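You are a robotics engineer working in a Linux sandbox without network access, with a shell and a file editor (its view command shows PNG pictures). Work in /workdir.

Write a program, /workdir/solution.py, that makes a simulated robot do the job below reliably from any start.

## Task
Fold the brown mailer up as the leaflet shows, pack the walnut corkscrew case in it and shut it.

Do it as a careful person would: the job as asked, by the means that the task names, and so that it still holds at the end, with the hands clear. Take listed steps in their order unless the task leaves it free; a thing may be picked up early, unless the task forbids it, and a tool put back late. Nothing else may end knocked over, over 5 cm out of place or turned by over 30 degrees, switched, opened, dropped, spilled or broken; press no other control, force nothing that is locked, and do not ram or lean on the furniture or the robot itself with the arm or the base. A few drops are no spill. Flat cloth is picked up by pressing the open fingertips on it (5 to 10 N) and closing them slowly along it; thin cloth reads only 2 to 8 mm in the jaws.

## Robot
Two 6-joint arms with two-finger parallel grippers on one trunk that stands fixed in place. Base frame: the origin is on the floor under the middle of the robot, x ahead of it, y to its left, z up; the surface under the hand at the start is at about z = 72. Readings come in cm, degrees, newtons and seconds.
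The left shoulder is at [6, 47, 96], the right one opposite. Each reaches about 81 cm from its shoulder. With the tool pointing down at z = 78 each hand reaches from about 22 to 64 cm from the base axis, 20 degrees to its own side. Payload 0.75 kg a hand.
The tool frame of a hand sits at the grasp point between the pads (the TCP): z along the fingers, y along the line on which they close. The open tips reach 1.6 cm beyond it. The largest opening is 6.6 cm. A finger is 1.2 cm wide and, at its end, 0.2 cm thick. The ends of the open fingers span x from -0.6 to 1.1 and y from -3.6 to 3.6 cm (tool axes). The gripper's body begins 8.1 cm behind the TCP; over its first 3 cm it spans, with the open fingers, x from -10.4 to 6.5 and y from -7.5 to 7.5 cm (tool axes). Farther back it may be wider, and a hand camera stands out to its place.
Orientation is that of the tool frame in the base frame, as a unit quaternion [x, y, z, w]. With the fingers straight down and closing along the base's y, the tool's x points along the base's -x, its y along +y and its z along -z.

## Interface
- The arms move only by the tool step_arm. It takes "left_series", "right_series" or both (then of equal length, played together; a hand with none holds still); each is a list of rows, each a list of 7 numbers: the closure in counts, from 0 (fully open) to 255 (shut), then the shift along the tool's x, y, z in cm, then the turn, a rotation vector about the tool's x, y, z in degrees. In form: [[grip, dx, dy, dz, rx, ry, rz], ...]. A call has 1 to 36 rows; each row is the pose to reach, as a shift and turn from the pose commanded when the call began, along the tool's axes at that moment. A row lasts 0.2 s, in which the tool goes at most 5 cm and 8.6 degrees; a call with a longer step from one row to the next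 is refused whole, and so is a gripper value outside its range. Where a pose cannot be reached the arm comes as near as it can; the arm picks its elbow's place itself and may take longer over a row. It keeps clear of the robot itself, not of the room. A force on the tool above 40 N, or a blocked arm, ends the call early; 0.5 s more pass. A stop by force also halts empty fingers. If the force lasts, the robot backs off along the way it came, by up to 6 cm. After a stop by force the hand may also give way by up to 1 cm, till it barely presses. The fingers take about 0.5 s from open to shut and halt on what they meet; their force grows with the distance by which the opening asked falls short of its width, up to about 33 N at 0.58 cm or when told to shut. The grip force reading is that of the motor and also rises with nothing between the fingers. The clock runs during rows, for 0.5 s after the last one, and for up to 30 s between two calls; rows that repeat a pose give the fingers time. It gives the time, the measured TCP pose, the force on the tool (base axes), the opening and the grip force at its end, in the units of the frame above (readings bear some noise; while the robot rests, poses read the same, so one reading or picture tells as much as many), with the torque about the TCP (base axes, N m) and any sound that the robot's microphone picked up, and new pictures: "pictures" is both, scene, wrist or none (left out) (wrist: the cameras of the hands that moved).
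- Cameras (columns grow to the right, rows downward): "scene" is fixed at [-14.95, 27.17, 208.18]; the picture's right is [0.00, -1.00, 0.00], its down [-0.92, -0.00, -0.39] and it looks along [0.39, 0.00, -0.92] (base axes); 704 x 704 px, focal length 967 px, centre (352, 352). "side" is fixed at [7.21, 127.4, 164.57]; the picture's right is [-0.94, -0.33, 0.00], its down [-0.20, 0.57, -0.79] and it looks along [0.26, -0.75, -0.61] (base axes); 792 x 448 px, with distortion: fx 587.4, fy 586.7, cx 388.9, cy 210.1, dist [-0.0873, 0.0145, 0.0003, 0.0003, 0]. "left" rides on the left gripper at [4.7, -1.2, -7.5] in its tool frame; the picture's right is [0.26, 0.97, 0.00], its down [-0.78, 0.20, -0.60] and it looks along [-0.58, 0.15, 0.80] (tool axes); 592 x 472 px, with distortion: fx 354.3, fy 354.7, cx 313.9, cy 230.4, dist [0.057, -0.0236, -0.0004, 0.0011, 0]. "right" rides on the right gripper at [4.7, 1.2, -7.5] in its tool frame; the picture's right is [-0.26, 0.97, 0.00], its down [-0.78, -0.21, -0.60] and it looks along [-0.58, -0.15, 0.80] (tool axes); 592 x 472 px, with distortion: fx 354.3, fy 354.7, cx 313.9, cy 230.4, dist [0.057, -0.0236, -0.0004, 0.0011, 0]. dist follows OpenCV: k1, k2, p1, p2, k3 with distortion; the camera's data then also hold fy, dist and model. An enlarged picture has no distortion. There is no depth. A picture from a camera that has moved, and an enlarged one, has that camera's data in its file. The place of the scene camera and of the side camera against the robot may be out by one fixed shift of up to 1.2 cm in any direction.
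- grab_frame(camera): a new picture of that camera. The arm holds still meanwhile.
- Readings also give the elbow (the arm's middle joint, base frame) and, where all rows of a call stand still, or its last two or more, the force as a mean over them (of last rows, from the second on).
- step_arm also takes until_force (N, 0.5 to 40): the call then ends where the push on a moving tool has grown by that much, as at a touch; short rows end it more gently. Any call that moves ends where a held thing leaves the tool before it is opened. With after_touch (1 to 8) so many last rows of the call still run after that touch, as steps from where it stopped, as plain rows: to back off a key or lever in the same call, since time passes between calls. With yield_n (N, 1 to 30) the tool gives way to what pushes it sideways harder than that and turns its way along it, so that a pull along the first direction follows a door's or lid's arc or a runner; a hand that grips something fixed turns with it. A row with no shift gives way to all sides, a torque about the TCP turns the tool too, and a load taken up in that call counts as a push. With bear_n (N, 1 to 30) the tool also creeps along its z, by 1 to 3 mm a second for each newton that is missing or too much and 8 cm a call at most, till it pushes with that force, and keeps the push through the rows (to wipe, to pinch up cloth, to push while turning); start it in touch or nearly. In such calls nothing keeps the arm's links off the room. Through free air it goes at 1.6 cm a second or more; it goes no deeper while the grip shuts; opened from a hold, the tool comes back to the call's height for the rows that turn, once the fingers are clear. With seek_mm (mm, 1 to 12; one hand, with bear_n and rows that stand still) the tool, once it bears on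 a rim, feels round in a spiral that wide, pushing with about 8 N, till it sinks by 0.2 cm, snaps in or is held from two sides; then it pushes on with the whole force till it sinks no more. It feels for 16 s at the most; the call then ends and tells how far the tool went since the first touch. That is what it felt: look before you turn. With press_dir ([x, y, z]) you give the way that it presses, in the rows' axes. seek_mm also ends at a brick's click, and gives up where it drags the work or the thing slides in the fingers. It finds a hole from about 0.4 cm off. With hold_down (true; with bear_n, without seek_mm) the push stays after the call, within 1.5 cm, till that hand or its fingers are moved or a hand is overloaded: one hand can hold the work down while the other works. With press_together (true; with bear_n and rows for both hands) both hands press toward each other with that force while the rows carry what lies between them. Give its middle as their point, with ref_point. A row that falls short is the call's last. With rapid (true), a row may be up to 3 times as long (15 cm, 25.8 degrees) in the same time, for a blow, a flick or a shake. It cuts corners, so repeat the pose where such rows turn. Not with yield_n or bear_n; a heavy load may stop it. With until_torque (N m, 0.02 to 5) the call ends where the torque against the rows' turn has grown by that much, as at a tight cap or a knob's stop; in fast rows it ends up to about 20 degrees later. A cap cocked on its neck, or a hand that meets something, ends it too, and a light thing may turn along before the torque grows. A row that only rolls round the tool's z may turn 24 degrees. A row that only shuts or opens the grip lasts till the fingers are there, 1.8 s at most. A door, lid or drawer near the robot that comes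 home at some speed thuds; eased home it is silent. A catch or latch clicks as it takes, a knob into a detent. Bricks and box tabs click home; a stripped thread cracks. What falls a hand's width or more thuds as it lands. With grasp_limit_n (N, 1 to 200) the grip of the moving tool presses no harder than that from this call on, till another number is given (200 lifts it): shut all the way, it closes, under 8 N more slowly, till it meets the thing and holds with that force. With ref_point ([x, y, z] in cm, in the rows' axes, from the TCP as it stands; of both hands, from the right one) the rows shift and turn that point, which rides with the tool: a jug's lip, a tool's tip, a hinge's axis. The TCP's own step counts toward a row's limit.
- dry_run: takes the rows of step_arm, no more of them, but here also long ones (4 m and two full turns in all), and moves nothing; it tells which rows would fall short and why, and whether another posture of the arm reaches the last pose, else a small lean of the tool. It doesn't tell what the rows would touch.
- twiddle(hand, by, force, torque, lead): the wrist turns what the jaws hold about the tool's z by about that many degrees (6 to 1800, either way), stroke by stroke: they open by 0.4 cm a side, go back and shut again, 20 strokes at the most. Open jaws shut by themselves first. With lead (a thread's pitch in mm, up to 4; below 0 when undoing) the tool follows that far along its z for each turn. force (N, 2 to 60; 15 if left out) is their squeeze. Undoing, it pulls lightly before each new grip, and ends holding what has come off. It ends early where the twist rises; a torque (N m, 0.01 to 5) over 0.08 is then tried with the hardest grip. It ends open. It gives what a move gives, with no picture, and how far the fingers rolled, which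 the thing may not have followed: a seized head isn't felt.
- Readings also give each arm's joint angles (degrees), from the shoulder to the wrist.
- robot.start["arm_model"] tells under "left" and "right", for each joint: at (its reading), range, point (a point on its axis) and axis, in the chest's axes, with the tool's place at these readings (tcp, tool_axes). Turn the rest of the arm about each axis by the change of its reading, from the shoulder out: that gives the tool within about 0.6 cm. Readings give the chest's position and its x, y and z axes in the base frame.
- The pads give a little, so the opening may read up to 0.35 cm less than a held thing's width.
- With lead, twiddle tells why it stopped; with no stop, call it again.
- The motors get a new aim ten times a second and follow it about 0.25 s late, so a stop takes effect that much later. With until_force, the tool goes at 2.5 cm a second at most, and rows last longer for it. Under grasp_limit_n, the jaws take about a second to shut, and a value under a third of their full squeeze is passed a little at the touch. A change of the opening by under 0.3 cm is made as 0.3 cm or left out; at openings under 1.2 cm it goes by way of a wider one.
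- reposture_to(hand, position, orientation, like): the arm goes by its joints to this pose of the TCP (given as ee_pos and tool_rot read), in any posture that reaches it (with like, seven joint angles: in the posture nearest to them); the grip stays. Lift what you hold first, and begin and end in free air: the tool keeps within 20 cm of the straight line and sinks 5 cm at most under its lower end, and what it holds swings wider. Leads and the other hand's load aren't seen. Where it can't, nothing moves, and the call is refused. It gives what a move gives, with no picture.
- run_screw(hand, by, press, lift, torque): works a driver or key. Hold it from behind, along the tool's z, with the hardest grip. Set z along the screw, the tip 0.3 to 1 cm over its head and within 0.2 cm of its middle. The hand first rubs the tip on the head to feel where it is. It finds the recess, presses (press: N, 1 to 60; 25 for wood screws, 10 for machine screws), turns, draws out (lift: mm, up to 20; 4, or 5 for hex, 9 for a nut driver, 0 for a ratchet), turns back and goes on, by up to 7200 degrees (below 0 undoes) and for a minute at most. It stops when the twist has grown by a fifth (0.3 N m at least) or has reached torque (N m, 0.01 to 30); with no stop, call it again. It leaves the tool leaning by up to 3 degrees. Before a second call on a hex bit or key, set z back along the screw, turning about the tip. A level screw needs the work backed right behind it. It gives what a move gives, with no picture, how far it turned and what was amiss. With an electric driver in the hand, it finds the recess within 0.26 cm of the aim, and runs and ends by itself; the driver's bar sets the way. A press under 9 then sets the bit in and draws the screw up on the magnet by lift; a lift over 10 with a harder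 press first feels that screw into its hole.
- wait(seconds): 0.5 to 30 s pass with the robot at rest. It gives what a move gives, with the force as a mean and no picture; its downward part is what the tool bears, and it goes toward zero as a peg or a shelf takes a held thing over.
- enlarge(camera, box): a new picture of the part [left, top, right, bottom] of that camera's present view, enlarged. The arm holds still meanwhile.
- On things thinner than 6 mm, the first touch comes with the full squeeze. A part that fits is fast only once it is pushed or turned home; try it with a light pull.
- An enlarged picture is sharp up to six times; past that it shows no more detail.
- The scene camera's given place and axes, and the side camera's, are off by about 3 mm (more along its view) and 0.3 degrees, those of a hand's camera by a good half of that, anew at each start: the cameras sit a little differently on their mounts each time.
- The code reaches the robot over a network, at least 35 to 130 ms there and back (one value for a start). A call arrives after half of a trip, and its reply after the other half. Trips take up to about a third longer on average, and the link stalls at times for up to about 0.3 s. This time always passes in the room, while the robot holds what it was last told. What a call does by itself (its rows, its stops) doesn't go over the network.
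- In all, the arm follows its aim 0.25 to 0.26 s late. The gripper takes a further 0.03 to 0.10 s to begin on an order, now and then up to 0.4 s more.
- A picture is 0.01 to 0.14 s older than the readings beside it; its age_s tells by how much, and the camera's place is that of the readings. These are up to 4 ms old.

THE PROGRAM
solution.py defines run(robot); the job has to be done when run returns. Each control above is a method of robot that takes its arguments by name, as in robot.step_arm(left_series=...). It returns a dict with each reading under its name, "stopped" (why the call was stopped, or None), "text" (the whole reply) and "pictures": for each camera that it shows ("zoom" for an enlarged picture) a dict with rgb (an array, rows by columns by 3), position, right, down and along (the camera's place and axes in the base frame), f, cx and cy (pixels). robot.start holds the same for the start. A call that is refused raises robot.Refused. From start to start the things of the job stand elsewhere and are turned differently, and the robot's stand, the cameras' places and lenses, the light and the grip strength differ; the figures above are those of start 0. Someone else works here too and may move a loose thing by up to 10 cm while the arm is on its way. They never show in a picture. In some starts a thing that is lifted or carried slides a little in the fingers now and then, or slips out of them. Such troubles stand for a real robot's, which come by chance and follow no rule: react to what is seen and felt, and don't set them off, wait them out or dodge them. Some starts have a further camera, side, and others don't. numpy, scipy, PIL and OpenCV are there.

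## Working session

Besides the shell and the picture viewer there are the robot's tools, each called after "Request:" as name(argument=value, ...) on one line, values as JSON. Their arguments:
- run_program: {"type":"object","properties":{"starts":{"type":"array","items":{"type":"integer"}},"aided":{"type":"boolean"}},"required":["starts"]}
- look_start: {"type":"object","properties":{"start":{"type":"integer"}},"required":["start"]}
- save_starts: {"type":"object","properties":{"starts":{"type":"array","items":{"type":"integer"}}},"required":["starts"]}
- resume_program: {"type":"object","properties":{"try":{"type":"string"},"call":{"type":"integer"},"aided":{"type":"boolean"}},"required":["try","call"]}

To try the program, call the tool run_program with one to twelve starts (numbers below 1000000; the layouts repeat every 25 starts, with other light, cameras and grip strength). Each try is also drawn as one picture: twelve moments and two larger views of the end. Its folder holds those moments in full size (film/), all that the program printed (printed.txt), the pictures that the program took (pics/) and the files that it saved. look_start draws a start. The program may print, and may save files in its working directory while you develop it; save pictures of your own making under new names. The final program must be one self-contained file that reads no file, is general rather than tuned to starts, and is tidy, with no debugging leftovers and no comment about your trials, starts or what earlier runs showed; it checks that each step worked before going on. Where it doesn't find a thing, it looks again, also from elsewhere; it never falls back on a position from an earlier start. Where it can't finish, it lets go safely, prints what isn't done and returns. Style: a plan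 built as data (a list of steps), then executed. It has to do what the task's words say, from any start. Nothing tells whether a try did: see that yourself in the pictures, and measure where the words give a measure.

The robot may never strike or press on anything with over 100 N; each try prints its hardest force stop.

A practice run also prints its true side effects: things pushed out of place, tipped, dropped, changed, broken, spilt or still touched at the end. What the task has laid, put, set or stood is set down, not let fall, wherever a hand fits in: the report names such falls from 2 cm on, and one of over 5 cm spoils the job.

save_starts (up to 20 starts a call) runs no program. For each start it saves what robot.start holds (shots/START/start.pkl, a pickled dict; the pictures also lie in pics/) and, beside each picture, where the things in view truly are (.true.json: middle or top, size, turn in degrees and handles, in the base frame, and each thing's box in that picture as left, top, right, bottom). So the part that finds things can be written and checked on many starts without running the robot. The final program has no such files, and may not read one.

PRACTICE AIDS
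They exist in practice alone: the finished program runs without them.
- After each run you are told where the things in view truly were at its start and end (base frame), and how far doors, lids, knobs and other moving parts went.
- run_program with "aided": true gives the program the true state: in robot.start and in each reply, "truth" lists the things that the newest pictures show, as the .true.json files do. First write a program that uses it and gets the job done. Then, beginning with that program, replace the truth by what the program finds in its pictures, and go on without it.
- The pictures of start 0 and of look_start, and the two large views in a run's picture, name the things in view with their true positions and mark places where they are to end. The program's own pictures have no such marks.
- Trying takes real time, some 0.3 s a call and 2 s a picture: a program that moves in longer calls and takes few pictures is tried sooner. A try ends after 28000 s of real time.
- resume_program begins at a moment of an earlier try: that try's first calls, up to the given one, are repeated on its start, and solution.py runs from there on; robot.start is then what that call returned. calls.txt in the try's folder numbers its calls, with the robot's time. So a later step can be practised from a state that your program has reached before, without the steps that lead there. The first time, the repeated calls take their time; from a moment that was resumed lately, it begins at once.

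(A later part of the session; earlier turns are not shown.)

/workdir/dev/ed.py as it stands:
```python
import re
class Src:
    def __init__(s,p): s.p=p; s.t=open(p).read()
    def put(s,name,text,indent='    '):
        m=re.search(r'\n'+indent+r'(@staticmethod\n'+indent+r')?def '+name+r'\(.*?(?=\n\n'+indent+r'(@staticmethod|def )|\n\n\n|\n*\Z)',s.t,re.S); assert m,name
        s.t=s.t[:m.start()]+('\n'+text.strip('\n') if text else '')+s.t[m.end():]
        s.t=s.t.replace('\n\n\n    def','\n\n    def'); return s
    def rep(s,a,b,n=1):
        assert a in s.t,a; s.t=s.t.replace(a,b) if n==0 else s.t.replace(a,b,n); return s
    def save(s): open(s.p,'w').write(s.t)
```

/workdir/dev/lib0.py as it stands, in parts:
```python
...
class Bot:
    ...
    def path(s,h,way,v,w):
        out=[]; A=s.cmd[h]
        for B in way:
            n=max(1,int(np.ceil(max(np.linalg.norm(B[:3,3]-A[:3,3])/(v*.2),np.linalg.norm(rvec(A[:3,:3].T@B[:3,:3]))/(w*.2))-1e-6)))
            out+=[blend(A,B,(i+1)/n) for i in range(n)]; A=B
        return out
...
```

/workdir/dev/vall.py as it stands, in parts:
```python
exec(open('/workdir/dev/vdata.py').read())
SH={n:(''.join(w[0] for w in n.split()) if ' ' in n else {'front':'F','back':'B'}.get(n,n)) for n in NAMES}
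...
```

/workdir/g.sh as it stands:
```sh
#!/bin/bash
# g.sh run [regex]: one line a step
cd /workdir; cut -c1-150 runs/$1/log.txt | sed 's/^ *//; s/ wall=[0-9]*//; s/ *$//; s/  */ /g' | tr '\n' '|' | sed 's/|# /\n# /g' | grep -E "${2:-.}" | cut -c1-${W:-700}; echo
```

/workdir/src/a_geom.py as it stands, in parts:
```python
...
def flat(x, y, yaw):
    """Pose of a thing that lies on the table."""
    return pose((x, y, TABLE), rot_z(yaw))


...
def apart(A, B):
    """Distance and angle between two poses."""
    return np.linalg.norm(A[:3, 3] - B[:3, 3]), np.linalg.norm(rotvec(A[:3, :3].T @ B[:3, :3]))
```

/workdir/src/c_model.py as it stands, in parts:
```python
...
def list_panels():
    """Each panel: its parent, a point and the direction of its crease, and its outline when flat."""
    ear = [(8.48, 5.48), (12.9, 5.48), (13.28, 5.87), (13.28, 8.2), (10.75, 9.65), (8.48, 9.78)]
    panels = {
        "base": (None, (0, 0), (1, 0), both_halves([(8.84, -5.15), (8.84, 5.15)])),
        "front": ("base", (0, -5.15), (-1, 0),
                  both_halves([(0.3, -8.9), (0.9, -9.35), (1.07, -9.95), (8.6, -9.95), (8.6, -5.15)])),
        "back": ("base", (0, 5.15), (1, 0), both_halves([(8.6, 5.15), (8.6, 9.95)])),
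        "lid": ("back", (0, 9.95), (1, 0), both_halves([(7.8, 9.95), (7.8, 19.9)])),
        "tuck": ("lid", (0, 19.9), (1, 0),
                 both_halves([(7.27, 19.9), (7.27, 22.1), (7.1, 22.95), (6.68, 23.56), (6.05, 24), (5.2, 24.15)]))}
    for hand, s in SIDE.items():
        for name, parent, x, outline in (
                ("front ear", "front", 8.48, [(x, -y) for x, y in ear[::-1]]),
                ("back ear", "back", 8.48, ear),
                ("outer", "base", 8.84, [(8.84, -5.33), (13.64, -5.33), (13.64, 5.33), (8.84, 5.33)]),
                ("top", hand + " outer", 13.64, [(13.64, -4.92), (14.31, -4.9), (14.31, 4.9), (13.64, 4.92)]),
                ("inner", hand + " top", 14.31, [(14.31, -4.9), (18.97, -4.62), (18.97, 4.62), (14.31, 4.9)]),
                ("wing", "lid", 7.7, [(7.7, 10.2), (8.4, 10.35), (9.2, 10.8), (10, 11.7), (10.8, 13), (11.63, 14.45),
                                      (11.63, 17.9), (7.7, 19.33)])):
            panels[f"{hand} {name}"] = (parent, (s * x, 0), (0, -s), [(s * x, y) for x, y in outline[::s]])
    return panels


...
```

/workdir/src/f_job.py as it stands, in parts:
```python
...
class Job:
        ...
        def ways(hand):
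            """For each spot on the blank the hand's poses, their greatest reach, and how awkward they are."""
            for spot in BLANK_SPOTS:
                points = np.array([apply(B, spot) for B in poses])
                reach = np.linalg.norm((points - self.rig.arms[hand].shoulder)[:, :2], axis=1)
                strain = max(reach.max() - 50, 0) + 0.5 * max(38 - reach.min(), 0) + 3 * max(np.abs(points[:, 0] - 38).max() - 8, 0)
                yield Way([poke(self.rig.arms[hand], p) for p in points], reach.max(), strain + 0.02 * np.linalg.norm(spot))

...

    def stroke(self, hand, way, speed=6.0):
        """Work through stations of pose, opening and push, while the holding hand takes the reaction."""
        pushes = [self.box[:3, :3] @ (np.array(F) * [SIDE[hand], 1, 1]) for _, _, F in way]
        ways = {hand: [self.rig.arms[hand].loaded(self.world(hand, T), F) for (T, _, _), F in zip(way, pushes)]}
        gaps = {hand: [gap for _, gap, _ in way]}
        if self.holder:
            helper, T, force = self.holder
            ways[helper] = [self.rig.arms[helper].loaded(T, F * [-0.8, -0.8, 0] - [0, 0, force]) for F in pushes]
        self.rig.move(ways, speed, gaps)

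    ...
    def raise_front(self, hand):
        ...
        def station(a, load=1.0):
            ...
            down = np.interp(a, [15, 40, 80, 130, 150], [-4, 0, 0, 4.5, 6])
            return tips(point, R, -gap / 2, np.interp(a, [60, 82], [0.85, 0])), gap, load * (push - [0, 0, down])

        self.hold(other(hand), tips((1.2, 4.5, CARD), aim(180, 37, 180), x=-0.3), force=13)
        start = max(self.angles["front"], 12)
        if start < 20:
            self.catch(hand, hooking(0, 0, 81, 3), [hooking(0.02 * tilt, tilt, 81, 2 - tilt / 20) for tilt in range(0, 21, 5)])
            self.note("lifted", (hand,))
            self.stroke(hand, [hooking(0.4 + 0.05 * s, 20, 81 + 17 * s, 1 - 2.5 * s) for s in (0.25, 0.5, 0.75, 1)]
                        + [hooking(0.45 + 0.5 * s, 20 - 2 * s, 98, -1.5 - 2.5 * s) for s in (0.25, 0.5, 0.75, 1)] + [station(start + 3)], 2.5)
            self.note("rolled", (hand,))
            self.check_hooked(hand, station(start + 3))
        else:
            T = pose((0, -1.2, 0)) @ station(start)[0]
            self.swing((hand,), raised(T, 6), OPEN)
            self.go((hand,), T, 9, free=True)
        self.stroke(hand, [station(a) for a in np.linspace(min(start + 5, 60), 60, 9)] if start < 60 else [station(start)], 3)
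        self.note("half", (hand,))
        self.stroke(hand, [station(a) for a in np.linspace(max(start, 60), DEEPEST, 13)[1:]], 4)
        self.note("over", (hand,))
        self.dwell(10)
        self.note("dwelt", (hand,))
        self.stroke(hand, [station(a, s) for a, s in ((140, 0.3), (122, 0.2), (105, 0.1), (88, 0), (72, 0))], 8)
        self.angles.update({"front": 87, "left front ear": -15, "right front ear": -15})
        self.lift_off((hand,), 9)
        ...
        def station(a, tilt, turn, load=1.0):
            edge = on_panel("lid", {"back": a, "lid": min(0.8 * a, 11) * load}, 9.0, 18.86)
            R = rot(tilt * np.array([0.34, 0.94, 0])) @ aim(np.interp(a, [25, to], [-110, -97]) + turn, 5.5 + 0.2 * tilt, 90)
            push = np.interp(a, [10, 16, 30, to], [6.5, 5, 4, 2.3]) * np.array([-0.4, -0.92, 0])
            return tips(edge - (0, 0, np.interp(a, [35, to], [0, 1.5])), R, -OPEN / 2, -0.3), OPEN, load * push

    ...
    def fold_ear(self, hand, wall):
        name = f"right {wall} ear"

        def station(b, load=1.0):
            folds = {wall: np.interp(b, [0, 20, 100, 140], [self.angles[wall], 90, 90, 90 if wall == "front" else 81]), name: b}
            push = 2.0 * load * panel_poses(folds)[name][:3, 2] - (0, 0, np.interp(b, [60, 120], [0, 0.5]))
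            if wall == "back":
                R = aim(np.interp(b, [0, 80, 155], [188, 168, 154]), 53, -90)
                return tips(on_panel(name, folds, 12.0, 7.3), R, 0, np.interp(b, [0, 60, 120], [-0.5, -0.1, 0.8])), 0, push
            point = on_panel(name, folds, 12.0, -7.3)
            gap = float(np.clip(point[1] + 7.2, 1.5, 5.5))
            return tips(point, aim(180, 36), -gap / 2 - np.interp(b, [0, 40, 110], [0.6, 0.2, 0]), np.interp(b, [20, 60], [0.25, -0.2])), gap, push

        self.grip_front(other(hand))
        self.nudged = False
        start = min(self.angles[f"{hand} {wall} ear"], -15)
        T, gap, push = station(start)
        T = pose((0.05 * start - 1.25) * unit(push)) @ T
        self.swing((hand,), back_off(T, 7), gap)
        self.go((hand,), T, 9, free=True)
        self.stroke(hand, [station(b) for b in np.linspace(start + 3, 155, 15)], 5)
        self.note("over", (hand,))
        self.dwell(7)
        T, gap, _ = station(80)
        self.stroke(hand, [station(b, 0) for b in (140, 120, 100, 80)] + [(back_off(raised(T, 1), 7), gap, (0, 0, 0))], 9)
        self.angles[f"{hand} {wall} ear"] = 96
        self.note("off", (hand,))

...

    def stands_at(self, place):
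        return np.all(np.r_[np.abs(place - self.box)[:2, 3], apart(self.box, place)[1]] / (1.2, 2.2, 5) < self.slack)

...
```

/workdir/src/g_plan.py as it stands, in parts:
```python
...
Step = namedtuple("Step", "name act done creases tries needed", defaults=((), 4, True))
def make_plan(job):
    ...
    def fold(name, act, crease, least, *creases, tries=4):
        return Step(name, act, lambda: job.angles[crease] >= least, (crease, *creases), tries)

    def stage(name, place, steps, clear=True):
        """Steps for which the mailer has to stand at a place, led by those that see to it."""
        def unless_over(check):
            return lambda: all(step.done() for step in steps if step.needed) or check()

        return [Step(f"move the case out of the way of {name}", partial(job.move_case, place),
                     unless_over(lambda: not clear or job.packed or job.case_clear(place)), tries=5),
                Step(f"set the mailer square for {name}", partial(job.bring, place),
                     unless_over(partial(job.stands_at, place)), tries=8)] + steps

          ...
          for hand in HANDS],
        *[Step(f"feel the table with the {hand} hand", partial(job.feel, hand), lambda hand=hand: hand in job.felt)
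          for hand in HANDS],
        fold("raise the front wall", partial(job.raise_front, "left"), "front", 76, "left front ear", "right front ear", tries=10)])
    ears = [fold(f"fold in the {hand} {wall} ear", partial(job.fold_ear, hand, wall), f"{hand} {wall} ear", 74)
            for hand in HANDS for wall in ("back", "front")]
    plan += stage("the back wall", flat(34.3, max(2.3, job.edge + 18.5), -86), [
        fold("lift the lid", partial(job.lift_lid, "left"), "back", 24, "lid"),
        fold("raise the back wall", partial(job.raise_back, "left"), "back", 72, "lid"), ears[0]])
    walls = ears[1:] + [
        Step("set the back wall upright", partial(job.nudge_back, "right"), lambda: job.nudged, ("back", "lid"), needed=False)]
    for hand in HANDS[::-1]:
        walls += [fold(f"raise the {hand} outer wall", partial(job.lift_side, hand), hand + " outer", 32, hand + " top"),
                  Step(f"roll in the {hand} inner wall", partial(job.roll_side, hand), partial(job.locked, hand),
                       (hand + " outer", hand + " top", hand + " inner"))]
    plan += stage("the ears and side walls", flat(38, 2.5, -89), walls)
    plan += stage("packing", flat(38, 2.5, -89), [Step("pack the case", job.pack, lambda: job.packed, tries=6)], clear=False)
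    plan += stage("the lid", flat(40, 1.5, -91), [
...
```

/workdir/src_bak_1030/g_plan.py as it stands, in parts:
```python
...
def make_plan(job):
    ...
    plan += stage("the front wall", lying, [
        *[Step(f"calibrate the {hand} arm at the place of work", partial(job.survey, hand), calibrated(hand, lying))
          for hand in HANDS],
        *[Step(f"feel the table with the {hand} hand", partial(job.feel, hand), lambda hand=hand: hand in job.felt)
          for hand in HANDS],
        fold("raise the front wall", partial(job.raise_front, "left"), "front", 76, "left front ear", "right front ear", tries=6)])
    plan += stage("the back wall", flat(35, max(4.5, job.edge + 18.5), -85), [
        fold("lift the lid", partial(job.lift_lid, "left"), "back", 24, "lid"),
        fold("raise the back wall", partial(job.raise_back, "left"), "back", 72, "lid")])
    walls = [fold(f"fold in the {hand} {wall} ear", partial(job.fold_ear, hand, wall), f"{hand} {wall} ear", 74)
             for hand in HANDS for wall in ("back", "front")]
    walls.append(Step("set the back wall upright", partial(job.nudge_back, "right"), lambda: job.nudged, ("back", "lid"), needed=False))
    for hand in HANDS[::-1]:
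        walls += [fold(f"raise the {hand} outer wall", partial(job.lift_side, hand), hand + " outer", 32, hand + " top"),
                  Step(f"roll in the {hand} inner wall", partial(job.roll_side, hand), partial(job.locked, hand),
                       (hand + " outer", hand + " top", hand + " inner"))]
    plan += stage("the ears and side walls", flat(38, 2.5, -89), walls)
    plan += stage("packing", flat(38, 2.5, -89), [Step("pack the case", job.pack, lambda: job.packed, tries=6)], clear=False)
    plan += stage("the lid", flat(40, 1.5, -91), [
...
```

```bash
cd /workdir; cat > /tmp/e.py <<'EOF'
import sys; sys.path.insert(0,'/workdir/dev')
from ed import Src
s=Src('/workdir/src/f_job.py')
s.rep('''    def stroke(self, hand, way, speed=6.0):
        """Work through stations of pose, opening and push, while the holding hand takes the reaction."""''',
'''    def stroke(self, hand, way, speed=6.0, steady=False):
        """Work through stations of pose, opening and push, while the holding hand takes the reaction or stays steady."""''')
s.rep('''        if self.holder:
            helper, T, force = self.holder
            ways[helper]''','''        if self.holder and not steady:
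            helper, T, force = self.holder
            ways[helper]''')
s.rep('''for s in (0.25, 0.5, 0.75, 1)] + [station(start + 3)], 2.5)''','''for s in (0.25, 0.5, 0.75, 1)]
                        + [station(start + 3)], 2.5, steady=True)''')
s.rep('''        self.stroke(hand, [station(a) for a in np.linspace(min(start + 5, 60), 60, 9)] if start < 60 else [station(start)], 3)''',
'''        way = [station(a) for a in np.linspace(min(start + 5, 60), 60, 9)] if start < 60 else [station(start)]
        self.stroke(hand, way, 3, steady=start < 20)''')
s.put('stands_at','''    def stands_at(self, place, leeway):
        return np.all(np.r_[np.abs(place - self.box)[:2, 3], apart(self.box, place)[1]] / (1.2, 2.2, 5) < min(leeway, self.slack))''')
s.save()
s=Src('/workdir/src/g_plan.py')
s.rep('def stage(name, place, steps, clear=True):','def stage(name, place, steps, clear=True, leeway=1.0):')
s.rep('partial(job.stands_at, place))','partial(job.stands_at, place, leeway))')
s.rep('''"back", 72, "lid"), ears[0]])
''','''"back", 72, "lid")])
    plan += stage("the first ear", flat(35.5, max(2.5, job.edge + 18.5), -87), ears[:1], leeway=0.7)
''')
s.save()
EOF
python3 /tmp/e.py; grep -n "stage(" src/g_plan.py; cat b.sh f.sh; cat dev/all.py; time ./f.sh 0 13 2>&1 | tail -30
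```

```text
11:    def stage(name, place, steps, clear=True, leeway=1.0):
27:    plan += stage("the front wall", lying, [
35:    plan += stage("the back wall", flat(34.3, max(2.3, job.edge + 18.5), -86), [
38:    plan += stage("the first ear", flat(35.5, max(2.5, job.edge + 18.5), -87), ears[:1], leeway=0.7)
45:    plan += stage("the ears and side walls", flat(38, 2.5, -89), walls)
46:    plan += stage("packing", flat(38, 2.5, -89), [Step("pack the case", job.pack, lambda: job.packed, tries=6)], clear=False)
47:    plan += stage("the lid", flat(40, 1.5, -91), [
#!/bin/bash
cd /workdir; cat src/[a-y]_*.py dev/devlib.py dev/$1.py > solution.py; python3 -m py_compile solution.py
#!/bin/bash
cd /workdir; ./b.sh none; a=("$@"); n=$(( (${#a[@]}+1)/2 )); python3 dev/fake2.py ${a[@]:0:$n} > /tmp/f1.txt 2>&1 & python3 dev/fake2.py ${a[@]:$n} > /tmp/f2.txt 2>&1; wait
cat /tmp/f1.txt /tmp/f2.txt | grep -v "^ *\^\|^ *~\|left \[\]\|Traceback" | cut -c1-150 | tr '\n' '|' | sed 's/|start/\nstart/g; s/  */ /g'; echo
start 0 [53. -7.] 40 -17.75| 146s raise the front wall q5=10.8 free=0.7 dq=20| 612s raise the left outer wall free=0.6| 652s roll in the left inner wall free=0.6| 694s set the mailer square for the lid free=0.6| left None 909s cpu 17
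start 13 [ 56. -11.] 104 -23.5| pull| 160s raise the front wall q5=10.9 free=0.7 dq=20| 627s raise the left outer wall free=0.6| 666s roll in the left inner wall free=0.6| 708s set the mailer square for the lid free=0.6| left None 923s cpu 18|
real	0m18.916s
user	0m35.855s
sys	0m0.152s
```

```bash
cd /workdir; for r in runs/086_start*; do n=$(basename $r); echo -n "$n: "; ./g.sh $n 'back ear|upright t' | sed -E 's/ (lfe|rfe|lw|rw|F|lid)=[-0-9]+//g; s/H\([^)]*\)F[0-9]+//g; s/ [RL]\([^)]*\) g[0-9.]+ F[0-9]+//g; s/@[0-9.,-]+ -?[0-9]+//g; s/t=[0-9]+ call=[0-9]+//; s/# fold in the //; s/\|=>.*//; s/\|TXT.*//;s/  */ /g' | sed -E 's/gripped//; s/back ear//; s/(left .*)/\1/; s/ rbe=-[0-9]+//g; s/# set the back wall upright/N/; s/(N.*)/\1/' | sed -E '/^N/s/ [lr]be=[0-9]+//g; /^right/s/ lbe=[0-9]+//g' | tr '\n' ' ' | sed 's/  */ /g'; echo; done
```

```text
086_start104: left | B=87 left | B=87 |over B=75 lbe=159 |off B=75 lbe=96 right | B=75 |over B=76 rbe=153 |off B=76 rbe=92 N | B=76 |nudged B=93 t2|off B=89 
086_start105: left | B=86 |over B=76 lbe=156 |off B=76 lbe=93 right | B=76 |over B=76 rbe=153 |off B=76 rbe=91 N | B=76 |nudged B=93 t2|off B=88 
086_start106: left | B=86 |over B=76 lbe=148 |off B=76 lbe=88 right | B=76 |over B=78 rbe=147 |off B=78 rbe=88 N | B=78 |nudged B=93 t4|off B=88 
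086_start109: left | B=86 |over B=77 lbe=150 |off B=77 lbe=90 right | B=77 |over B=75 rbe=151 |off B=75 rbe=90 N | B=75 |nudged B=93 t2|off B=88 
086_start110: left | B=86 |over B=76 lbe=158 |off B=76 lbe=94 right | B=76 |over B=75 rbe=156 |off B=75 rbe=93 N | B=75 |nudged B=93 t1|off B=88 
086_start112: left | B=87 |over B=76 lbe=154 |off B=76 lbe=92 right | B=76 |over B=74 rbe=159 |off B=74 rbe=95 N | B=74 |nudged B=93 |off B=88 
086_start114: left | B=87 |over B=76 lbe=155 |off B=76 lbe=93 right | B=77 |over B=76 rbe=163 |off B=76 rbe=98 N | B=76 |nudged B=93 t1|off B=89 
086_start115: left | B=87 |over B=75 lbe=161 |off B=75 lbe=97 right | B=76 |over B=77 rbe=154 |off B=77 rbe=92 N | B=77 |nudged B=93 t2|off B=89 
086_start117: left | B=86 |over B=76 lbe=162 |off B=76 lbe=97 right | B=76 |over B=76 rbe=157 |off B=76 rbe=94 N | B=76 |nudged B=93 t2|off B=89 
086_start119: left | B=87 |over B=75 lbe=158 |off B=75 lbe=95 right | B=75 |over B=77 rbe=150 |off B=77 rbe=90 N | B=77 |nudged B=93 t2|off B=88 
086_start122: left | B=87 |over B=76 lbe=157 |off B=76 lbe=94 right | B=76 |over B=77 rbe=156 |off B=77 rbe=93 N | B=76 |nudged B=93 t1|off B=89 
086_start123: left | B=87 left | B=86 left | B=84 left | B=81 |over B=77 lbe=155 |off B=77 lbe=92 right | B=77 |over B=77 rbe=154 |off B=77 rbe=92 N | B=77 |nudged B=93 t1|off B=88 
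```

```bash
cd /workdir; cat > /tmp/e.py <<'EOF'
import sys; sys.path.insert(0,'/workdir/dev')
from ed import Src
s=Src('/workdir/src/g_plan.py')
s.rep('''        fold("raise the back wall", partial(job.raise_back, "left"), "back", 72, "lid")])''',
'''        Step("raise the back wall", partial(job.raise_back, "left"),
             lambda: job.angles["back"] >= (72 if job.angles["left back ear"] < 25 else 55), ("back", "lid"))])''')
s.save()
s=Src('/workdir/src/f_job.py')
s.rep('''        self.angles[f"{hand} {wall} ear"] = 96
''','''        self.angles.update({f"{hand} {wall} ear": 95, wall: 77 if wall == "back" else 88})
''')
s.save()
EOF
python3 /tmp/e.py; ./f.sh 1 2 2>&1 | tail; ./b.sh all
```

```text
start 1 [ 45. -15.] 155 -22.75| 146s raise the front wall q5=10.4 free=0.7 dq=19| 613s raise the left outer wall free=0.6| 652s roll in the left inner wall free=0.6| 694s set the mailer square for the lid free=0.6| left None 909s cpu 19
start 2 [ 58. -11.] 57 -23.25| 159s raise the front wall q5=11.0 free=0.7 dq=20| 625s raise the left outer wall free=0.6| 665s roll in the left inner wall free=0.6| 705s set the mailer square for the lid free=0.6| left None 920s cpu 20|
```

Request:
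run_program(starts=[125,126,127,128,132,133,136,138,141,143,145,146], aided=true)

```text
start 125: the program ran to its end; ended at 1175 s after 474 calls; force stops 0; side effects: none; picture: runs/090_start125/film.png
truly, at the start (base frame, cm): brown mailer middle [32.6, 7.8, 72.1], turned -92.0 degrees; walnut corkscrew case middle [53.3, -6.8, 73.4], turned 40.0 degrees; brown mailer inside top [33.0, 7.8, 72.3], turned -92.0 degrees; brown mailer left wall top middle [33.1, 21.8, 72.1], turned to -0.0 degrees (shut 90.0, open 0.0); brown mailer left outer wall middle [33.0, 19.1, 72.1], turned to -0.0 degrees (shut 90.0, open 0.0); brown mailer left back ear middle [40.4, 18.3, 72.1], turned to 0.0 degrees (shut 90.0, open 0.0); brown mailer left inner wall middle [33.2, 24.5, 72.1], turned to 0.0 degrees (shut 90.0, open 0.0); brown mailer left front ear middle [25.6, 18.8, 72.1], turned to -0.0 degrees (shut 90.0, open 0.0); brown mailer left lid wing middle [48.0, 16.7, 72.1], turned to 0.0 degrees (shut 90.0, open 0.0); brown mailer back wall middle [40.2, 7.6, 72.1], turned to -0.0 degrees (shut 90.0, open 0.0); brown mailer front wall middle [25.1, 8.1, 72.1], turned to 0.0 degrees (shut 90.0, open 0.0); brown mailer lid middle [47.6, 7.3, 72.1], turned to -0.0 degrees (shut 90.0, open 0.0); brown mailer tuck flap middle [54.6, 7.0, 72.1], turned to 0.0 degrees (shut 90.0, open 0.0); brown mailer right back ear middle [39.7, -3.1, 72.1], turned to 0.0 degrees (shut 90.0, open 0.0); brown mailer right outer wall middle [32.2, -3.4, 72.1], turned to -0.0 degrees (shut 90.0, open 0.0); brown mailer right lid wing middle [47.4, -2.1, 72.1], turned to 0.0 degrees (shut 90.0, open 0.0)
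truly, at the end (base frame, cm): brown mailer middle [40.1, 0.6, 72.1], turned -89.0 degrees; walnut corkscrew case middle [40.9, 0.7, 73.7], turned 86.0 degrees; brown mailer inside top [40.5, 0.6, 72.3], turned -89.0 degrees; brown mailer left wall top middle [40.0, 9.2, 77.0], turned to 82.0 degrees (shut 90.0, open 0.0); brown mailer left front ear middle [37.1, 9.1, 74.4], turned to 89.7 degrees (shut 90.0, open 0.0); brown mailer left outer wall middle [40.0, 9.5, 74.6], turned to 89.5 degrees (shut 90.0, open 0.0); brown mailer left inner wall middle [40.0, 8.8, 74.7], turned to 97.1 degrees (shut 90.0, open 0.0); brown mailer left lid wing middle [40.1, 8.1, 75.0], turned to 98.0 degrees (shut 90.0, open 0.0); brown mailer right wall top middle [40.2, -7.9, 77.0], turned to 79.9 degrees (shut 90.0, open 0.0); brown mailer left back ear middle [42.9, 9.2, 74.4], turned to 89.4 degrees (shut 90.0, open 0.0); brown mailer right front ear middle [37.3, -7.9, 74.4], turned to 89.5 degrees (shut 90.0, open 0.0); brown mailer right outer wall middle [40.2, -8.2, 74.6], turned to 89.5 degrees (shut 90.0, open 0.0); brown mailer right inner wall middle [40.2, -7.5, 74.7], turned to 99.1 degrees (shut 90.0, open 0.0); brown mailer right lid wing middle [40.2, -6.8, 75.0], turned to 98.0 degrees (shut 90.0, open 0.0); brown mailer right back ear middle [43.1, -7.8, 74.4], turned to 89.4 degrees (shut 90.0, open 0.0); brown mailer lid middle [40.2, 0.6, 76.7], turned to 91.4 degrees (shut 90.0, open 0.0)
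truly, parts that move: brown mailer left wall top turns from 90 (shut) to 0 (open) degrees: -0 at the start, -0 to 98.5 on the way, 82 at the end; brown mailer left outer wall turns from 90 (shut) to 0 (open) degrees: -0 at the start, -0 to 90.7 on the way, 89.5 at the end; brown mailer left back ear turns from 90 (shut) to 0 (open) degrees: 0 at the start, -30.1 to 157 on the way, 89.4 at the end; brown mailer left inner wall turns from 90 (shut) to 0 (open) degrees: 0 at the start, 0 to 110.2 on the way, 97.1 at the end; brown mailer left front ear turns from 90 (shut) to 0 (open) degrees: -0 at the start, -22.6 to 164 on the way, 89.7 at the end; brown mailer left lid wing turns from 90 (shut) to 0 (open) degrees: 0 at the start, -0.3 to 172 on the way, 98 at the end; brown mailer back wall turns from 90 (shut) to 0 (open) degrees: -0 at the start, -0 to 148.9 on the way, 91.2 at the end; brown mailer front wall turns from 90 (shut) to 0 (open) degrees: 0 at the start, 0 to 144.3 on the way, 89.3 at the end
Done: the case is in the mailer and the mailer is shut.

start 126: the program ran to its end; ended at 1125 s after 483 calls; force stops 0; side effects: none; picture: runs/090_start126/film.png
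truly, at the start (base frame, cm): brown mailer middle [35.9, 11.2, 72.1], turned -110.0 degrees; walnut corkscrew case middle [45.2, -14.8, 73.4], turned 155.0 degrees; brown mailer inside top [36.3, 11.1, 72.3], turned -110.0 degrees; brown mailer right inner wall middle [30.1, -4.4, 72.1], turned to 0.0 degrees (shut 90.0, open 0.0); brown mailer right wall top middle [31.0, -1.9, 72.1], turned to 0.0 degrees (shut 90.0, open 0.0); brown mailer right outer wall middle [32.0, 0.6, 72.1], turned to -0.0 degrees (shut 90.0, open 0.0); brown mailer left front ear middle [32.7, 23.8, 72.1], turned to -0.0 degrees (shut 90.0, open 0.0); brown mailer right front ear middle [25.2, 3.7, 72.1], turned to -0.0 degrees (shut 90.0, open 0.0); brown mailer left outer wall middle [39.8, 21.7, 72.1], turned to -0.0 degrees (shut 90.0, open 0.0); brown mailer right back ear middle [39.1, -1.4, 72.1], turned to 0.0 degrees (shut 90.0, open 0.0); brown mailer left wall top middle [40.8, 24.3, 72.1], turned to -0.0 degrees (shut 90.0, open 0.0); brown mailer left inner wall middle [41.7, 26.8, 72.1], turned to 0.0 degrees (shut 90.0, open 0.0); brown mailer front wall middle [28.9, 13.8, 72.1], turned to 0.0 degrees (shut 90.0, open 0.0); brown mailer left back ear middle [46.6, 18.6, 72.1], turned to 0.0 degrees (shut 90.0, open 0.0); brown mailer right lid wing middle [46.8, -2.9, 72.1], turned to 0.0 degrees (shut 90.0, open 0.0); brown mailer back wall middle [43.0, 8.6, 72.1], turned to -0.0 degrees (shut 90.0, open 0.0)
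truly, at the end (base frame, cm): brown mailer middle [39.7, 2.0, 72.1], turned -88.0 degrees; walnut corkscrew case middle [40.2, 1.8, 73.7], turned -89.0 degrees; brown mailer inside top [40.1, 2.1, 72.3], turned -88.0 degrees; brown mailer left wall top middle [39.3, 10.6, 77.0], turned to 80.5 degrees (shut 90.0, open 0.0); grooved oak batten middle [43.0, 59.0, 81.1], turned -90.0 degrees; brown mailer left front ear middle [36.4, 10.4, 74.4], turned to 89.4 degrees (shut 90.0, open 0.0); brown mailer left outer wall middle [39.3, 10.9, 74.6], turned to 89.5 degrees (shut 90.0, open 0.0); brown mailer left inner wall middle [39.3, 10.2, 74.7], turned to 98.5 degrees (shut 90.0, open 0.0); brown mailer left lid wing middle [39.4, 9.5, 75.0], turned to 97.7 degrees (shut 90.0, open 0.0); brown mailer right wall top middle [40.0, -6.5, 77.0], turned to 80.8 degrees (shut 90.0, open 0.0); brown mailer left back ear middle [42.2, 10.7, 74.4], turned to 89.4 degrees (shut 90.0, open 0.0); brown mailer right front ear middle [37.0, -6.6, 74.4], turned to 89.4 degrees (shut 90.0, open 0.0); grooved oak batten middle [50.0, 59.0, 81.1], turned -90.0 degrees; brown mailer right outer wall middle [40.0, -6.8, 74.6], turned to 89.5 degrees (shut 90.0, open 0.0); oval beech biscuit middle [29.3, 61.6, 73.7], turned -90.0 degrees; oval beech biscuit middle [24.9, 61.6, 73.7], turned -90.0 degrees
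truly, parts that move: brown mailer right inner wall turns from 90 (shut) to 0 (open) degrees: 0 at the start, 0 to 109.6 on the way, 98.2 at the end; brown mailer right wall top turns from 90 (shut) to 0 (open) degrees: 0 at the start, -0.8 to 98 on the way, 80.8 at the end; brown mailer right outer wall turns from 90 (shut) to 0 (open) degrees: -0 at the start, -0.4 to 90.7 on the way, 89.5 at the end; brown mailer left front ear turns from 90 (shut) to 0 (open) degrees: -0 at the start, -17.6 to 168.5 on the way, 89.4 at the end; brown mailer right front ear turns from 90 (shut) to 0 (open) degrees: -0 at the start, -17.6 to 158 on the way, 89.4 at the end; brown mailer left outer wall turns from 90 (shut) to 0 (open) degrees: -0 at the start, -0 to 90.7 on the way, 89.5 at the end; brown mailer right back ear turns from 90 (shut) to 0 (open) degrees: 0 at the start, -32.4 to 157 on the way, 89.4 at the end; brown mailer left wall top turns from 90 (shut) to 0 (open) degrees: -0 at the start, -0 to 99 on the way, 80.5 at the end
    stopped: the finger slipped off the edge
    stopped: the finger slipped off the edge
Done: the case is in the mailer and the mailer is shut.

start 127: the program ran to its end; ended at 1146 s after 507 calls; force stops 0; side effects: none; picture: runs/090_start127/film.png
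truly, at the start (base frame, cm): brown mailer middle [29.2, 1.5, 72.1], turned -78.0 degrees; walnut corkscrew case middle [58.2, -10.7, 73.4], turned 57.0 degrees; brown mailer inside top [29.6, 1.6, 72.3], turned -78.0 degrees; brown mailer left back ear middle [34.2, 13.5, 72.1], turned to 0.0 degrees (shut 90.0, open 0.0); brown mailer left outer wall middle [26.9, 12.5, 72.1], turned to -0.0 degrees (shut 90.0, open 0.0); brown mailer left wall top middle [26.3, 15.2, 72.1], turned to -0.0 degrees (shut 90.0, open 0.0); brown mailer left inner wall middle [25.7, 17.8, 72.1], turned to 0.0 degrees (shut 90.0, open 0.0); brown mailer left lid wing middle [42.0, 13.9, 72.1], turned to 0.0 degrees (shut 90.0, open 0.0); brown mailer back wall middle [36.6, 3.1, 72.1], turned to -0.0 degrees (shut 90.0, open 0.0); brown mailer left front ear middle [19.7, 10.4, 72.1], turned to -0.0 degrees (shut 90.0, open 0.0); brown mailer lid middle [43.8, 4.6, 72.1], turned to -0.0 degrees (shut 90.0, open 0.0); brown mailer front wall middle [21.9, -0.1, 72.1], turned to 0.0 degrees (shut 90.0, open 0.0); brown mailer tuck flap middle [50.7, 6.1, 72.1], turned to 0.0 degrees (shut 90.0, open 0.0); brown mailer right back ear middle [38.7, -7.4, 72.1], turned to 0.0 degrees (shut 90.0, open 0.0); brown mailer right lid wing middle [45.9, -4.5, 72.1], turned to 0.0 degrees (shut 90.0, open 0.0); brown mailer right outer wall middle [31.6, -9.5, 72.1], turned to -0.0 degrees (shut 90.0, open 0.0)
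truly, at the end (base frame, cm): brown mailer middle [41.3, 0.9, 72.1], turned -90.0 degrees; walnut corkscrew case middle [41.9, 0.1, 73.7], turned 89.0 degrees; brown mailer inside top [41.7, 0.9, 72.3], turned -90.0 degrees; grooved oak batten middle [43.0, 59.0, 81.1], turned -90.0 degrees; brown mailer left wall top middle [41.3, 9.5, 77.0], turned to 82.3 degrees (shut 90.0, open 0.0); brown mailer left front ear middle [38.4, 9.5, 74.4], turned to 89.5 degrees (shut 90.0, open 0.0); brown mailer left outer wall middle [41.3, 9.8, 74.6], turned to 89.5 degrees (shut 90.0, open 0.0); brown mailer right wall top middle [41.2, -7.6, 77.0], turned to 83.2 degrees (shut 90.0, open 0.0); brown mailer left inner wall middle [41.3, 9.1, 74.7], turned to 96.8 degrees (shut 90.0, open 0.0); brown mailer left lid wing middle [41.3, 8.4, 75.0], turned to 97.8 degrees (shut 90.0, open 0.0); brown mailer right front ear middle [38.2, -7.6, 74.4], turned to 89.4 degrees (shut 90.0, open 0.0); grooved oak batten middle [50.0, 59.0, 81.1], turned -90.0 degrees; brown mailer left back ear middle [44.2, 9.4, 74.4], turned to 89.4 degrees (shut 90.0, open 0.0); brown mailer right outer wall middle [41.2, -7.9, 74.6], turned to 89.4 degrees (shut 90.0, open 0.0); brown mailer right inner wall middle [41.2, -7.2, 74.7], turned to 95.9 degrees (shut 90.0, open 0.0); brown mailer right lid wing middle [41.2, -6.6, 75.0], turned to 96.2 degrees (shut 90.0, open 0.0)
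truly, parts that move: brown mailer left back ear turns from 90 (shut) to 0 (open) degrees: 0 at the start, -30.3 to 153.9 on the way, 89.4 at the end; brown mailer left outer wall turns from 90 (shut) to 0 (open) degrees: -0 at the start, -0 to 90.7 on the way, 89.5 at the end; brown mailer left wall top turns from 90 (shut) to 0 (open) degrees: -0 at the start, -0 to 99.1 on the way, 82.3 at the end; brown mailer left inner wall turns from 90 (shut) to 0 (open) degrees: 0 at the start, 0 to 109.9 on the way, 96.8 at the end; brown mailer left lid wing turns from 90 (shut) to 0 (open) degrees: 0 at the start, -0.3 to 172 on the way, 97.8 at the end; brown mailer back wall turns from 90 (shut) to 0 (open) degrees: -0 at the start, -0 to 149 on the way, 91.2 at the end; brown mailer left front ear turns from 90 (shut) to 0 (open) degrees: -0 at the start, -27.9 to 171.6 on the way, 89.5 at the end; brown mailer lid turns from 90 (shut) to 0 (open) degrees: -0 at the start, -8.2 to 91.5 on the way, 91.5 at the end
Done: the case is in the mailer and the mailer is shut.

start 128: the program ran to its end; ended at 1191 s after 515 calls; force stops 1, the hardest at 40 N; side effects: none; picture: runs/090_start128/film.png
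truly, at the start (base frame, cm): brown mailer middle [37.5, 12.0, 72.1], turned -67.0 degrees; walnut corkscrew case middle [50.6, -14.5, 73.4], turned -172.0 degrees; brown mailer inside top [37.9, 12.2, 72.3], turned -67.0 degrees; brown mailer right inner wall middle [44.1, -3.3, 72.1], turned to 0.0 degrees (shut 90.0, open 0.0); brown mailer right wall top middle [43.1, -0.8, 72.1], turned to 0.0 degrees (shut 90.0, open 0.0); brown mailer right front ear middle [34.9, -0.7, 72.1], turned to -0.0 degrees (shut 90.0, open 0.0); brown mailer right outer wall middle [42.0, 1.7, 72.1], turned to -0.0 degrees (shut 90.0, open 0.0); brown mailer front wall middle [30.6, 9.0, 72.1], turned to 0.0 degrees (shut 90.0, open 0.0); brown mailer left front ear middle [26.5, 18.9, 72.1], turned to -0.0 degrees (shut 90.0, open 0.0); brown mailer left outer wall middle [33.1, 22.3, 72.1], turned to -0.0 degrees (shut 90.0, open 0.0); brown mailer right back ear middle [48.6, 5.1, 72.1], turned to 0.0 degrees (shut 90.0, open 0.0); brown mailer left wall top middle [32.0, 24.9, 72.1], turned to -0.0 degrees (shut 90.0, open 0.0); brown mailer left inner wall middle [31.0, 27.3, 72.1], turned to 0.0 degrees (shut 90.0, open 0.0); brown mailer back wall middle [44.5, 15.0, 72.1], turned to -0.0 degrees (shut 90.0, open 0.0); brown mailer left back ear middle [40.1, 24.8, 72.1], turned to 0.0 degrees (shut 90.0, open 0.0); brown mailer left lid wing middle [47.6, 26.6, 72.1], turned to 0.0 degrees (shut 90.0, open 0.0)
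truly, at the end (base frame, cm): brown mailer middle [39.4, 0.3, 72.1], turned -99.0 degrees; walnut corkscrew case middle [40.1, 0.7, 73.7], turned -100.0 degrees; brown mailer inside top [39.8, 0.2, 72.3], turned -99.0 degrees; grooved oak batten middle [48.0, 54.0, 81.1], turned -90.0 degrees; brown mailer right wall top middle [38.0, -8.1, 77.0], turned to 84.8 degrees (shut 90.0, open 0.0); brown mailer left wall top middle [40.8, 8.7, 77.0], turned to 82.6 degrees (shut 90.0, open 0.0); brown mailer right outer wall middle [38.0, -8.4, 74.6], turned to 89.4 degrees (shut 90.0, open 0.0); brown mailer right front ear middle [35.1, -7.6, 74.4], turned to 89.4 degrees (shut 90.0, open 0.0); oval beech biscuit middle [29.9, 56.6, 73.7], turned -90.0 degrees; brown mailer right inner wall middle [38.1, -7.7, 74.7], turned to 94.3 degrees (shut 90.0, open 0.0); oval beech biscuit middle [34.3, 56.6, 73.7], turned -90.0 degrees; brown mailer right lid wing middle [38.2, -7.1, 75.2], turned to 97.7 degrees (shut 90.0, open 0.0); brown mailer left front ear middle [37.9, 9.2, 74.4], turned to 89.4 degrees (shut 90.0, open 0.0); brown mailer right back ear middle [40.9, -8.6, 74.4], turned to 89.4 degrees (shut 90.0, open 0.0); oval beech biscuit middle [38.7, 56.6, 73.7], turned -90.0 degrees; brown mailer left outer wall middle [40.9, 9.0, 74.6], turned to 89.4 degrees (shut 90.0, open 0.0)
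truly, parts that move: brown mailer right inner wall turns from 90 (shut) to 0 (open) degrees: 0 at the start, 0 to 109.6 on the way, 94.3 at the end; brown mailer right wall top turns from 90 (shut) to 0 (open) degrees: 0 at the start, -0.8 to 98 on the way, 84.8 at the end; brown mailer right front ear turns from 90 (shut) to 0 (open) degrees: -0 at the start, -32.2 to 162.3 on the way, 89.4 at the end; brown mailer right outer wall turns from 90 (shut) to 0 (open) degrees: -0 at the start, -0.3 to 90.7 on the way, 89.4 at the end; brown mailer front wall turns from 90 (shut) to 0 (open) degrees: 0 at the start, 0 to 147.7 on the way, 90 at the end; brown mailer left front ear turns from 90 (shut) to 0 (open) degrees: -0 at the start, -32.2 to 166.5 on the way, 89.4 at the end; brown mailer left outer wall turns from 90 (shut) to 0 (open) degrees: -0 at the start, -0 to 90.8 on the way, 89.4 at the end; brown mailer right back ear turns from 90 (shut) to 0 (open) degrees: 0 at the start, -34 to 159.7 on the way, 89.4 at the end
    stopped: stopped in row 9 (right hand): the force on the tool passed its limit at 40 N (the readings are from after the stop); the commanded pose is now the measured one
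    stopped: the finger slipped off the edge
Done: the case is in the mailer and the mailer is shut.

start 132: the program ran to its end; ended at 1343 s after 570 calls; force stops 3, the hardest at 42 N; side effects: none; picture: runs/090_start132/film.png
truly, at the start (base frame, cm): brown mailer middle [32.7, 9.1, 72.1], turned -78.0 degrees; walnut corkscrew case middle [43.7, -10.1, 73.4], turned -134.0 degrees; brown mailer inside top [33.1, 9.1, 72.3], turned -78.0 degrees; brown mailer right inner wall middle [36.1, -7.2, 72.1], turned to 0.0 degrees (shut 90.0, open 0.0); brown mailer right wall top middle [35.5, -4.6, 72.1], turned to 0.0 degrees (shut 90.0, open 0.0); brown mailer right outer wall middle [35.0, -2.0, 72.1], turned to -0.0 degrees (shut 90.0, open 0.0); brown mailer right front ear middle [27.6, -2.9, 72.1], turned to -0.0 degrees (shut 90.0, open 0.0); brown mailer left back ear middle [37.8, 21.0, 72.1], turned to 0.0 degrees (shut 90.0, open 0.0); brown mailer right back ear middle [42.1, 0.1, 72.1], turned to 0.0 degrees (shut 90.0, open 0.0); brown mailer left wall top middle [29.9, 22.8, 72.1], turned to -0.0 degrees (shut 90.0, open 0.0); brown mailer left inner wall middle [29.4, 25.4, 72.1], turned to 0.0 degrees (shut 90.0, open 0.0); brown mailer left outer wall middle [30.4, 20.1, 72.1], turned to -0.0 degrees (shut 90.0, open 0.0); brown mailer left lid wing middle [45.6, 21.3, 72.1], turned to 0.0 degrees (shut 90.0, open 0.0); brown mailer back wall middle [40.1, 10.6, 72.1], turned to -0.0 degrees (shut 90.0, open 0.0); brown mailer left front ear middle [23.3, 18.0, 72.1], turned to -0.0 degrees (shut 90.0, open 0.0); brown mailer front wall middle [25.3, 7.5, 72.1], turned to 0.0 degrees (shut 90.0, open 0.0)
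truly, at the end (base frame, cm): brown mailer middle [38.5, 1.0, 72.1], turned -95.0 degrees; walnut corkscrew case middle [39.2, 0.2, 73.7], turned -94.0 degrees; brown mailer inside top [38.9, 1.0, 72.3], turned -95.0 degrees; brown mailer left wall top middle [39.3, 9.5, 77.0], turned to 81.0 degrees (shut 90.0, open 0.0); brown mailer right wall top middle [37.8, -7.5, 76.9], turned to 93.7 degrees (shut 90.0, open 0.0); brown mailer left front ear middle [36.4, 9.7, 74.4], turned to 89.4 degrees (shut 90.0, open 0.0); brown mailer left outer wall middle [39.3, 9.8, 74.6], turned to 89.5 degrees (shut 90.0, open 0.0); brown mailer left inner wall middle [39.3, 9.1, 74.7], turned to 98.0 degrees (shut 90.0, open 0.0); brown mailer left lid wing middle [39.2, 8.4, 75.0], turned to 98.2 degrees (shut 90.0, open 0.0); brown mailer right front ear middle [34.8, -7.2, 74.4], turned to 89.4 degrees (shut 90.0, open 0.0); brown mailer right outer wall middle [37.7, -7.8, 74.6], turned to 89.4 degrees (shut 90.0, open 0.0); brown mailer right inner wall middle [37.8, -7.1, 74.6], turned to 85.4 degrees (shut 90.0, open 0.0); brown mailer right lid wing middle [37.9, -6.4, 75.0], turned to 97.9 degrees (shut 90.0, open 0.0); brown mailer left back ear middle [42.2, 9.2, 74.4], turned to 89.4 degrees (shut 90.0, open 0.0); brown mailer right back ear middle [40.6, -7.8, 74.4], turned to 89.4 degrees (shut 90.0, open 0.0); brown mailer lid middle [38.6, 1.0, 76.7], turned to 91.5 degrees (shut 90.0, open 0.0)
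truly, parts that move: brown mailer right inner wall turns from 90 (shut) to 0 (open) degrees: 0 at the start, 0 to 109.5 on the way, 85.4 at the end; brown mailer right wall top turns from 90 (shut) to 0 (open) degrees: 0 at the start, -0.7 to 98.7 on the way, 93.7 at the end; brown mailer right outer wall turns from 90 (shut) to 0 (open) degrees: -0 at the start, -0.4 to 90.7 on the way, 89.4 at the end; brown mailer right front ear turns from 90 (shut) to 0 (open) degrees: -0 at the start, -27.9 to 155.7 on the way, 89.4 at the end; brown mailer left back ear turns from 90 (shut) to 0 (open) degrees: 0 at the start, -38.5 to 157.5 on the way, 89.4 at the end; brown mailer right back ear turns from 90 (shut) to 0 (open) degrees: 0 at the start, -38.5 to 164.6 on the way, 89.4 at the end; brown mailer left wall top turns from 90 (shut) to 0 (open) degrees: -0 at the start, -0 to 99 on the way, 81 at the end; brown mailer left inner wall turns from 90 (shut) to 0 (open) degrees: 0 at the start, 0 to 110.4 on the way, 98 at the end
    stopped: stopped in row 9 (right hand): the force on the tool passed its limit at 40 N (the readings are from after the stop); the commanded pose is now the measured one
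    stopped: the finger slipped off the edge
    stopped: stopped in row 4 (right hand): the force on the tool passed its limit at 42 N (the readings are from after the stop); the commanded pose is now the measured one
    stopped: stopped in row 3 (right hand): the force on the tool passed its limit at 40 N (the readings are from after the stop); the commanded pose is now the measured one
Done: the case is in the mailer and the mailer is shut.

start 133: the program ran to its end; ended at 1027 s after 432 calls; force stops 0; side effects: none; picture: runs/090_start133/film.png
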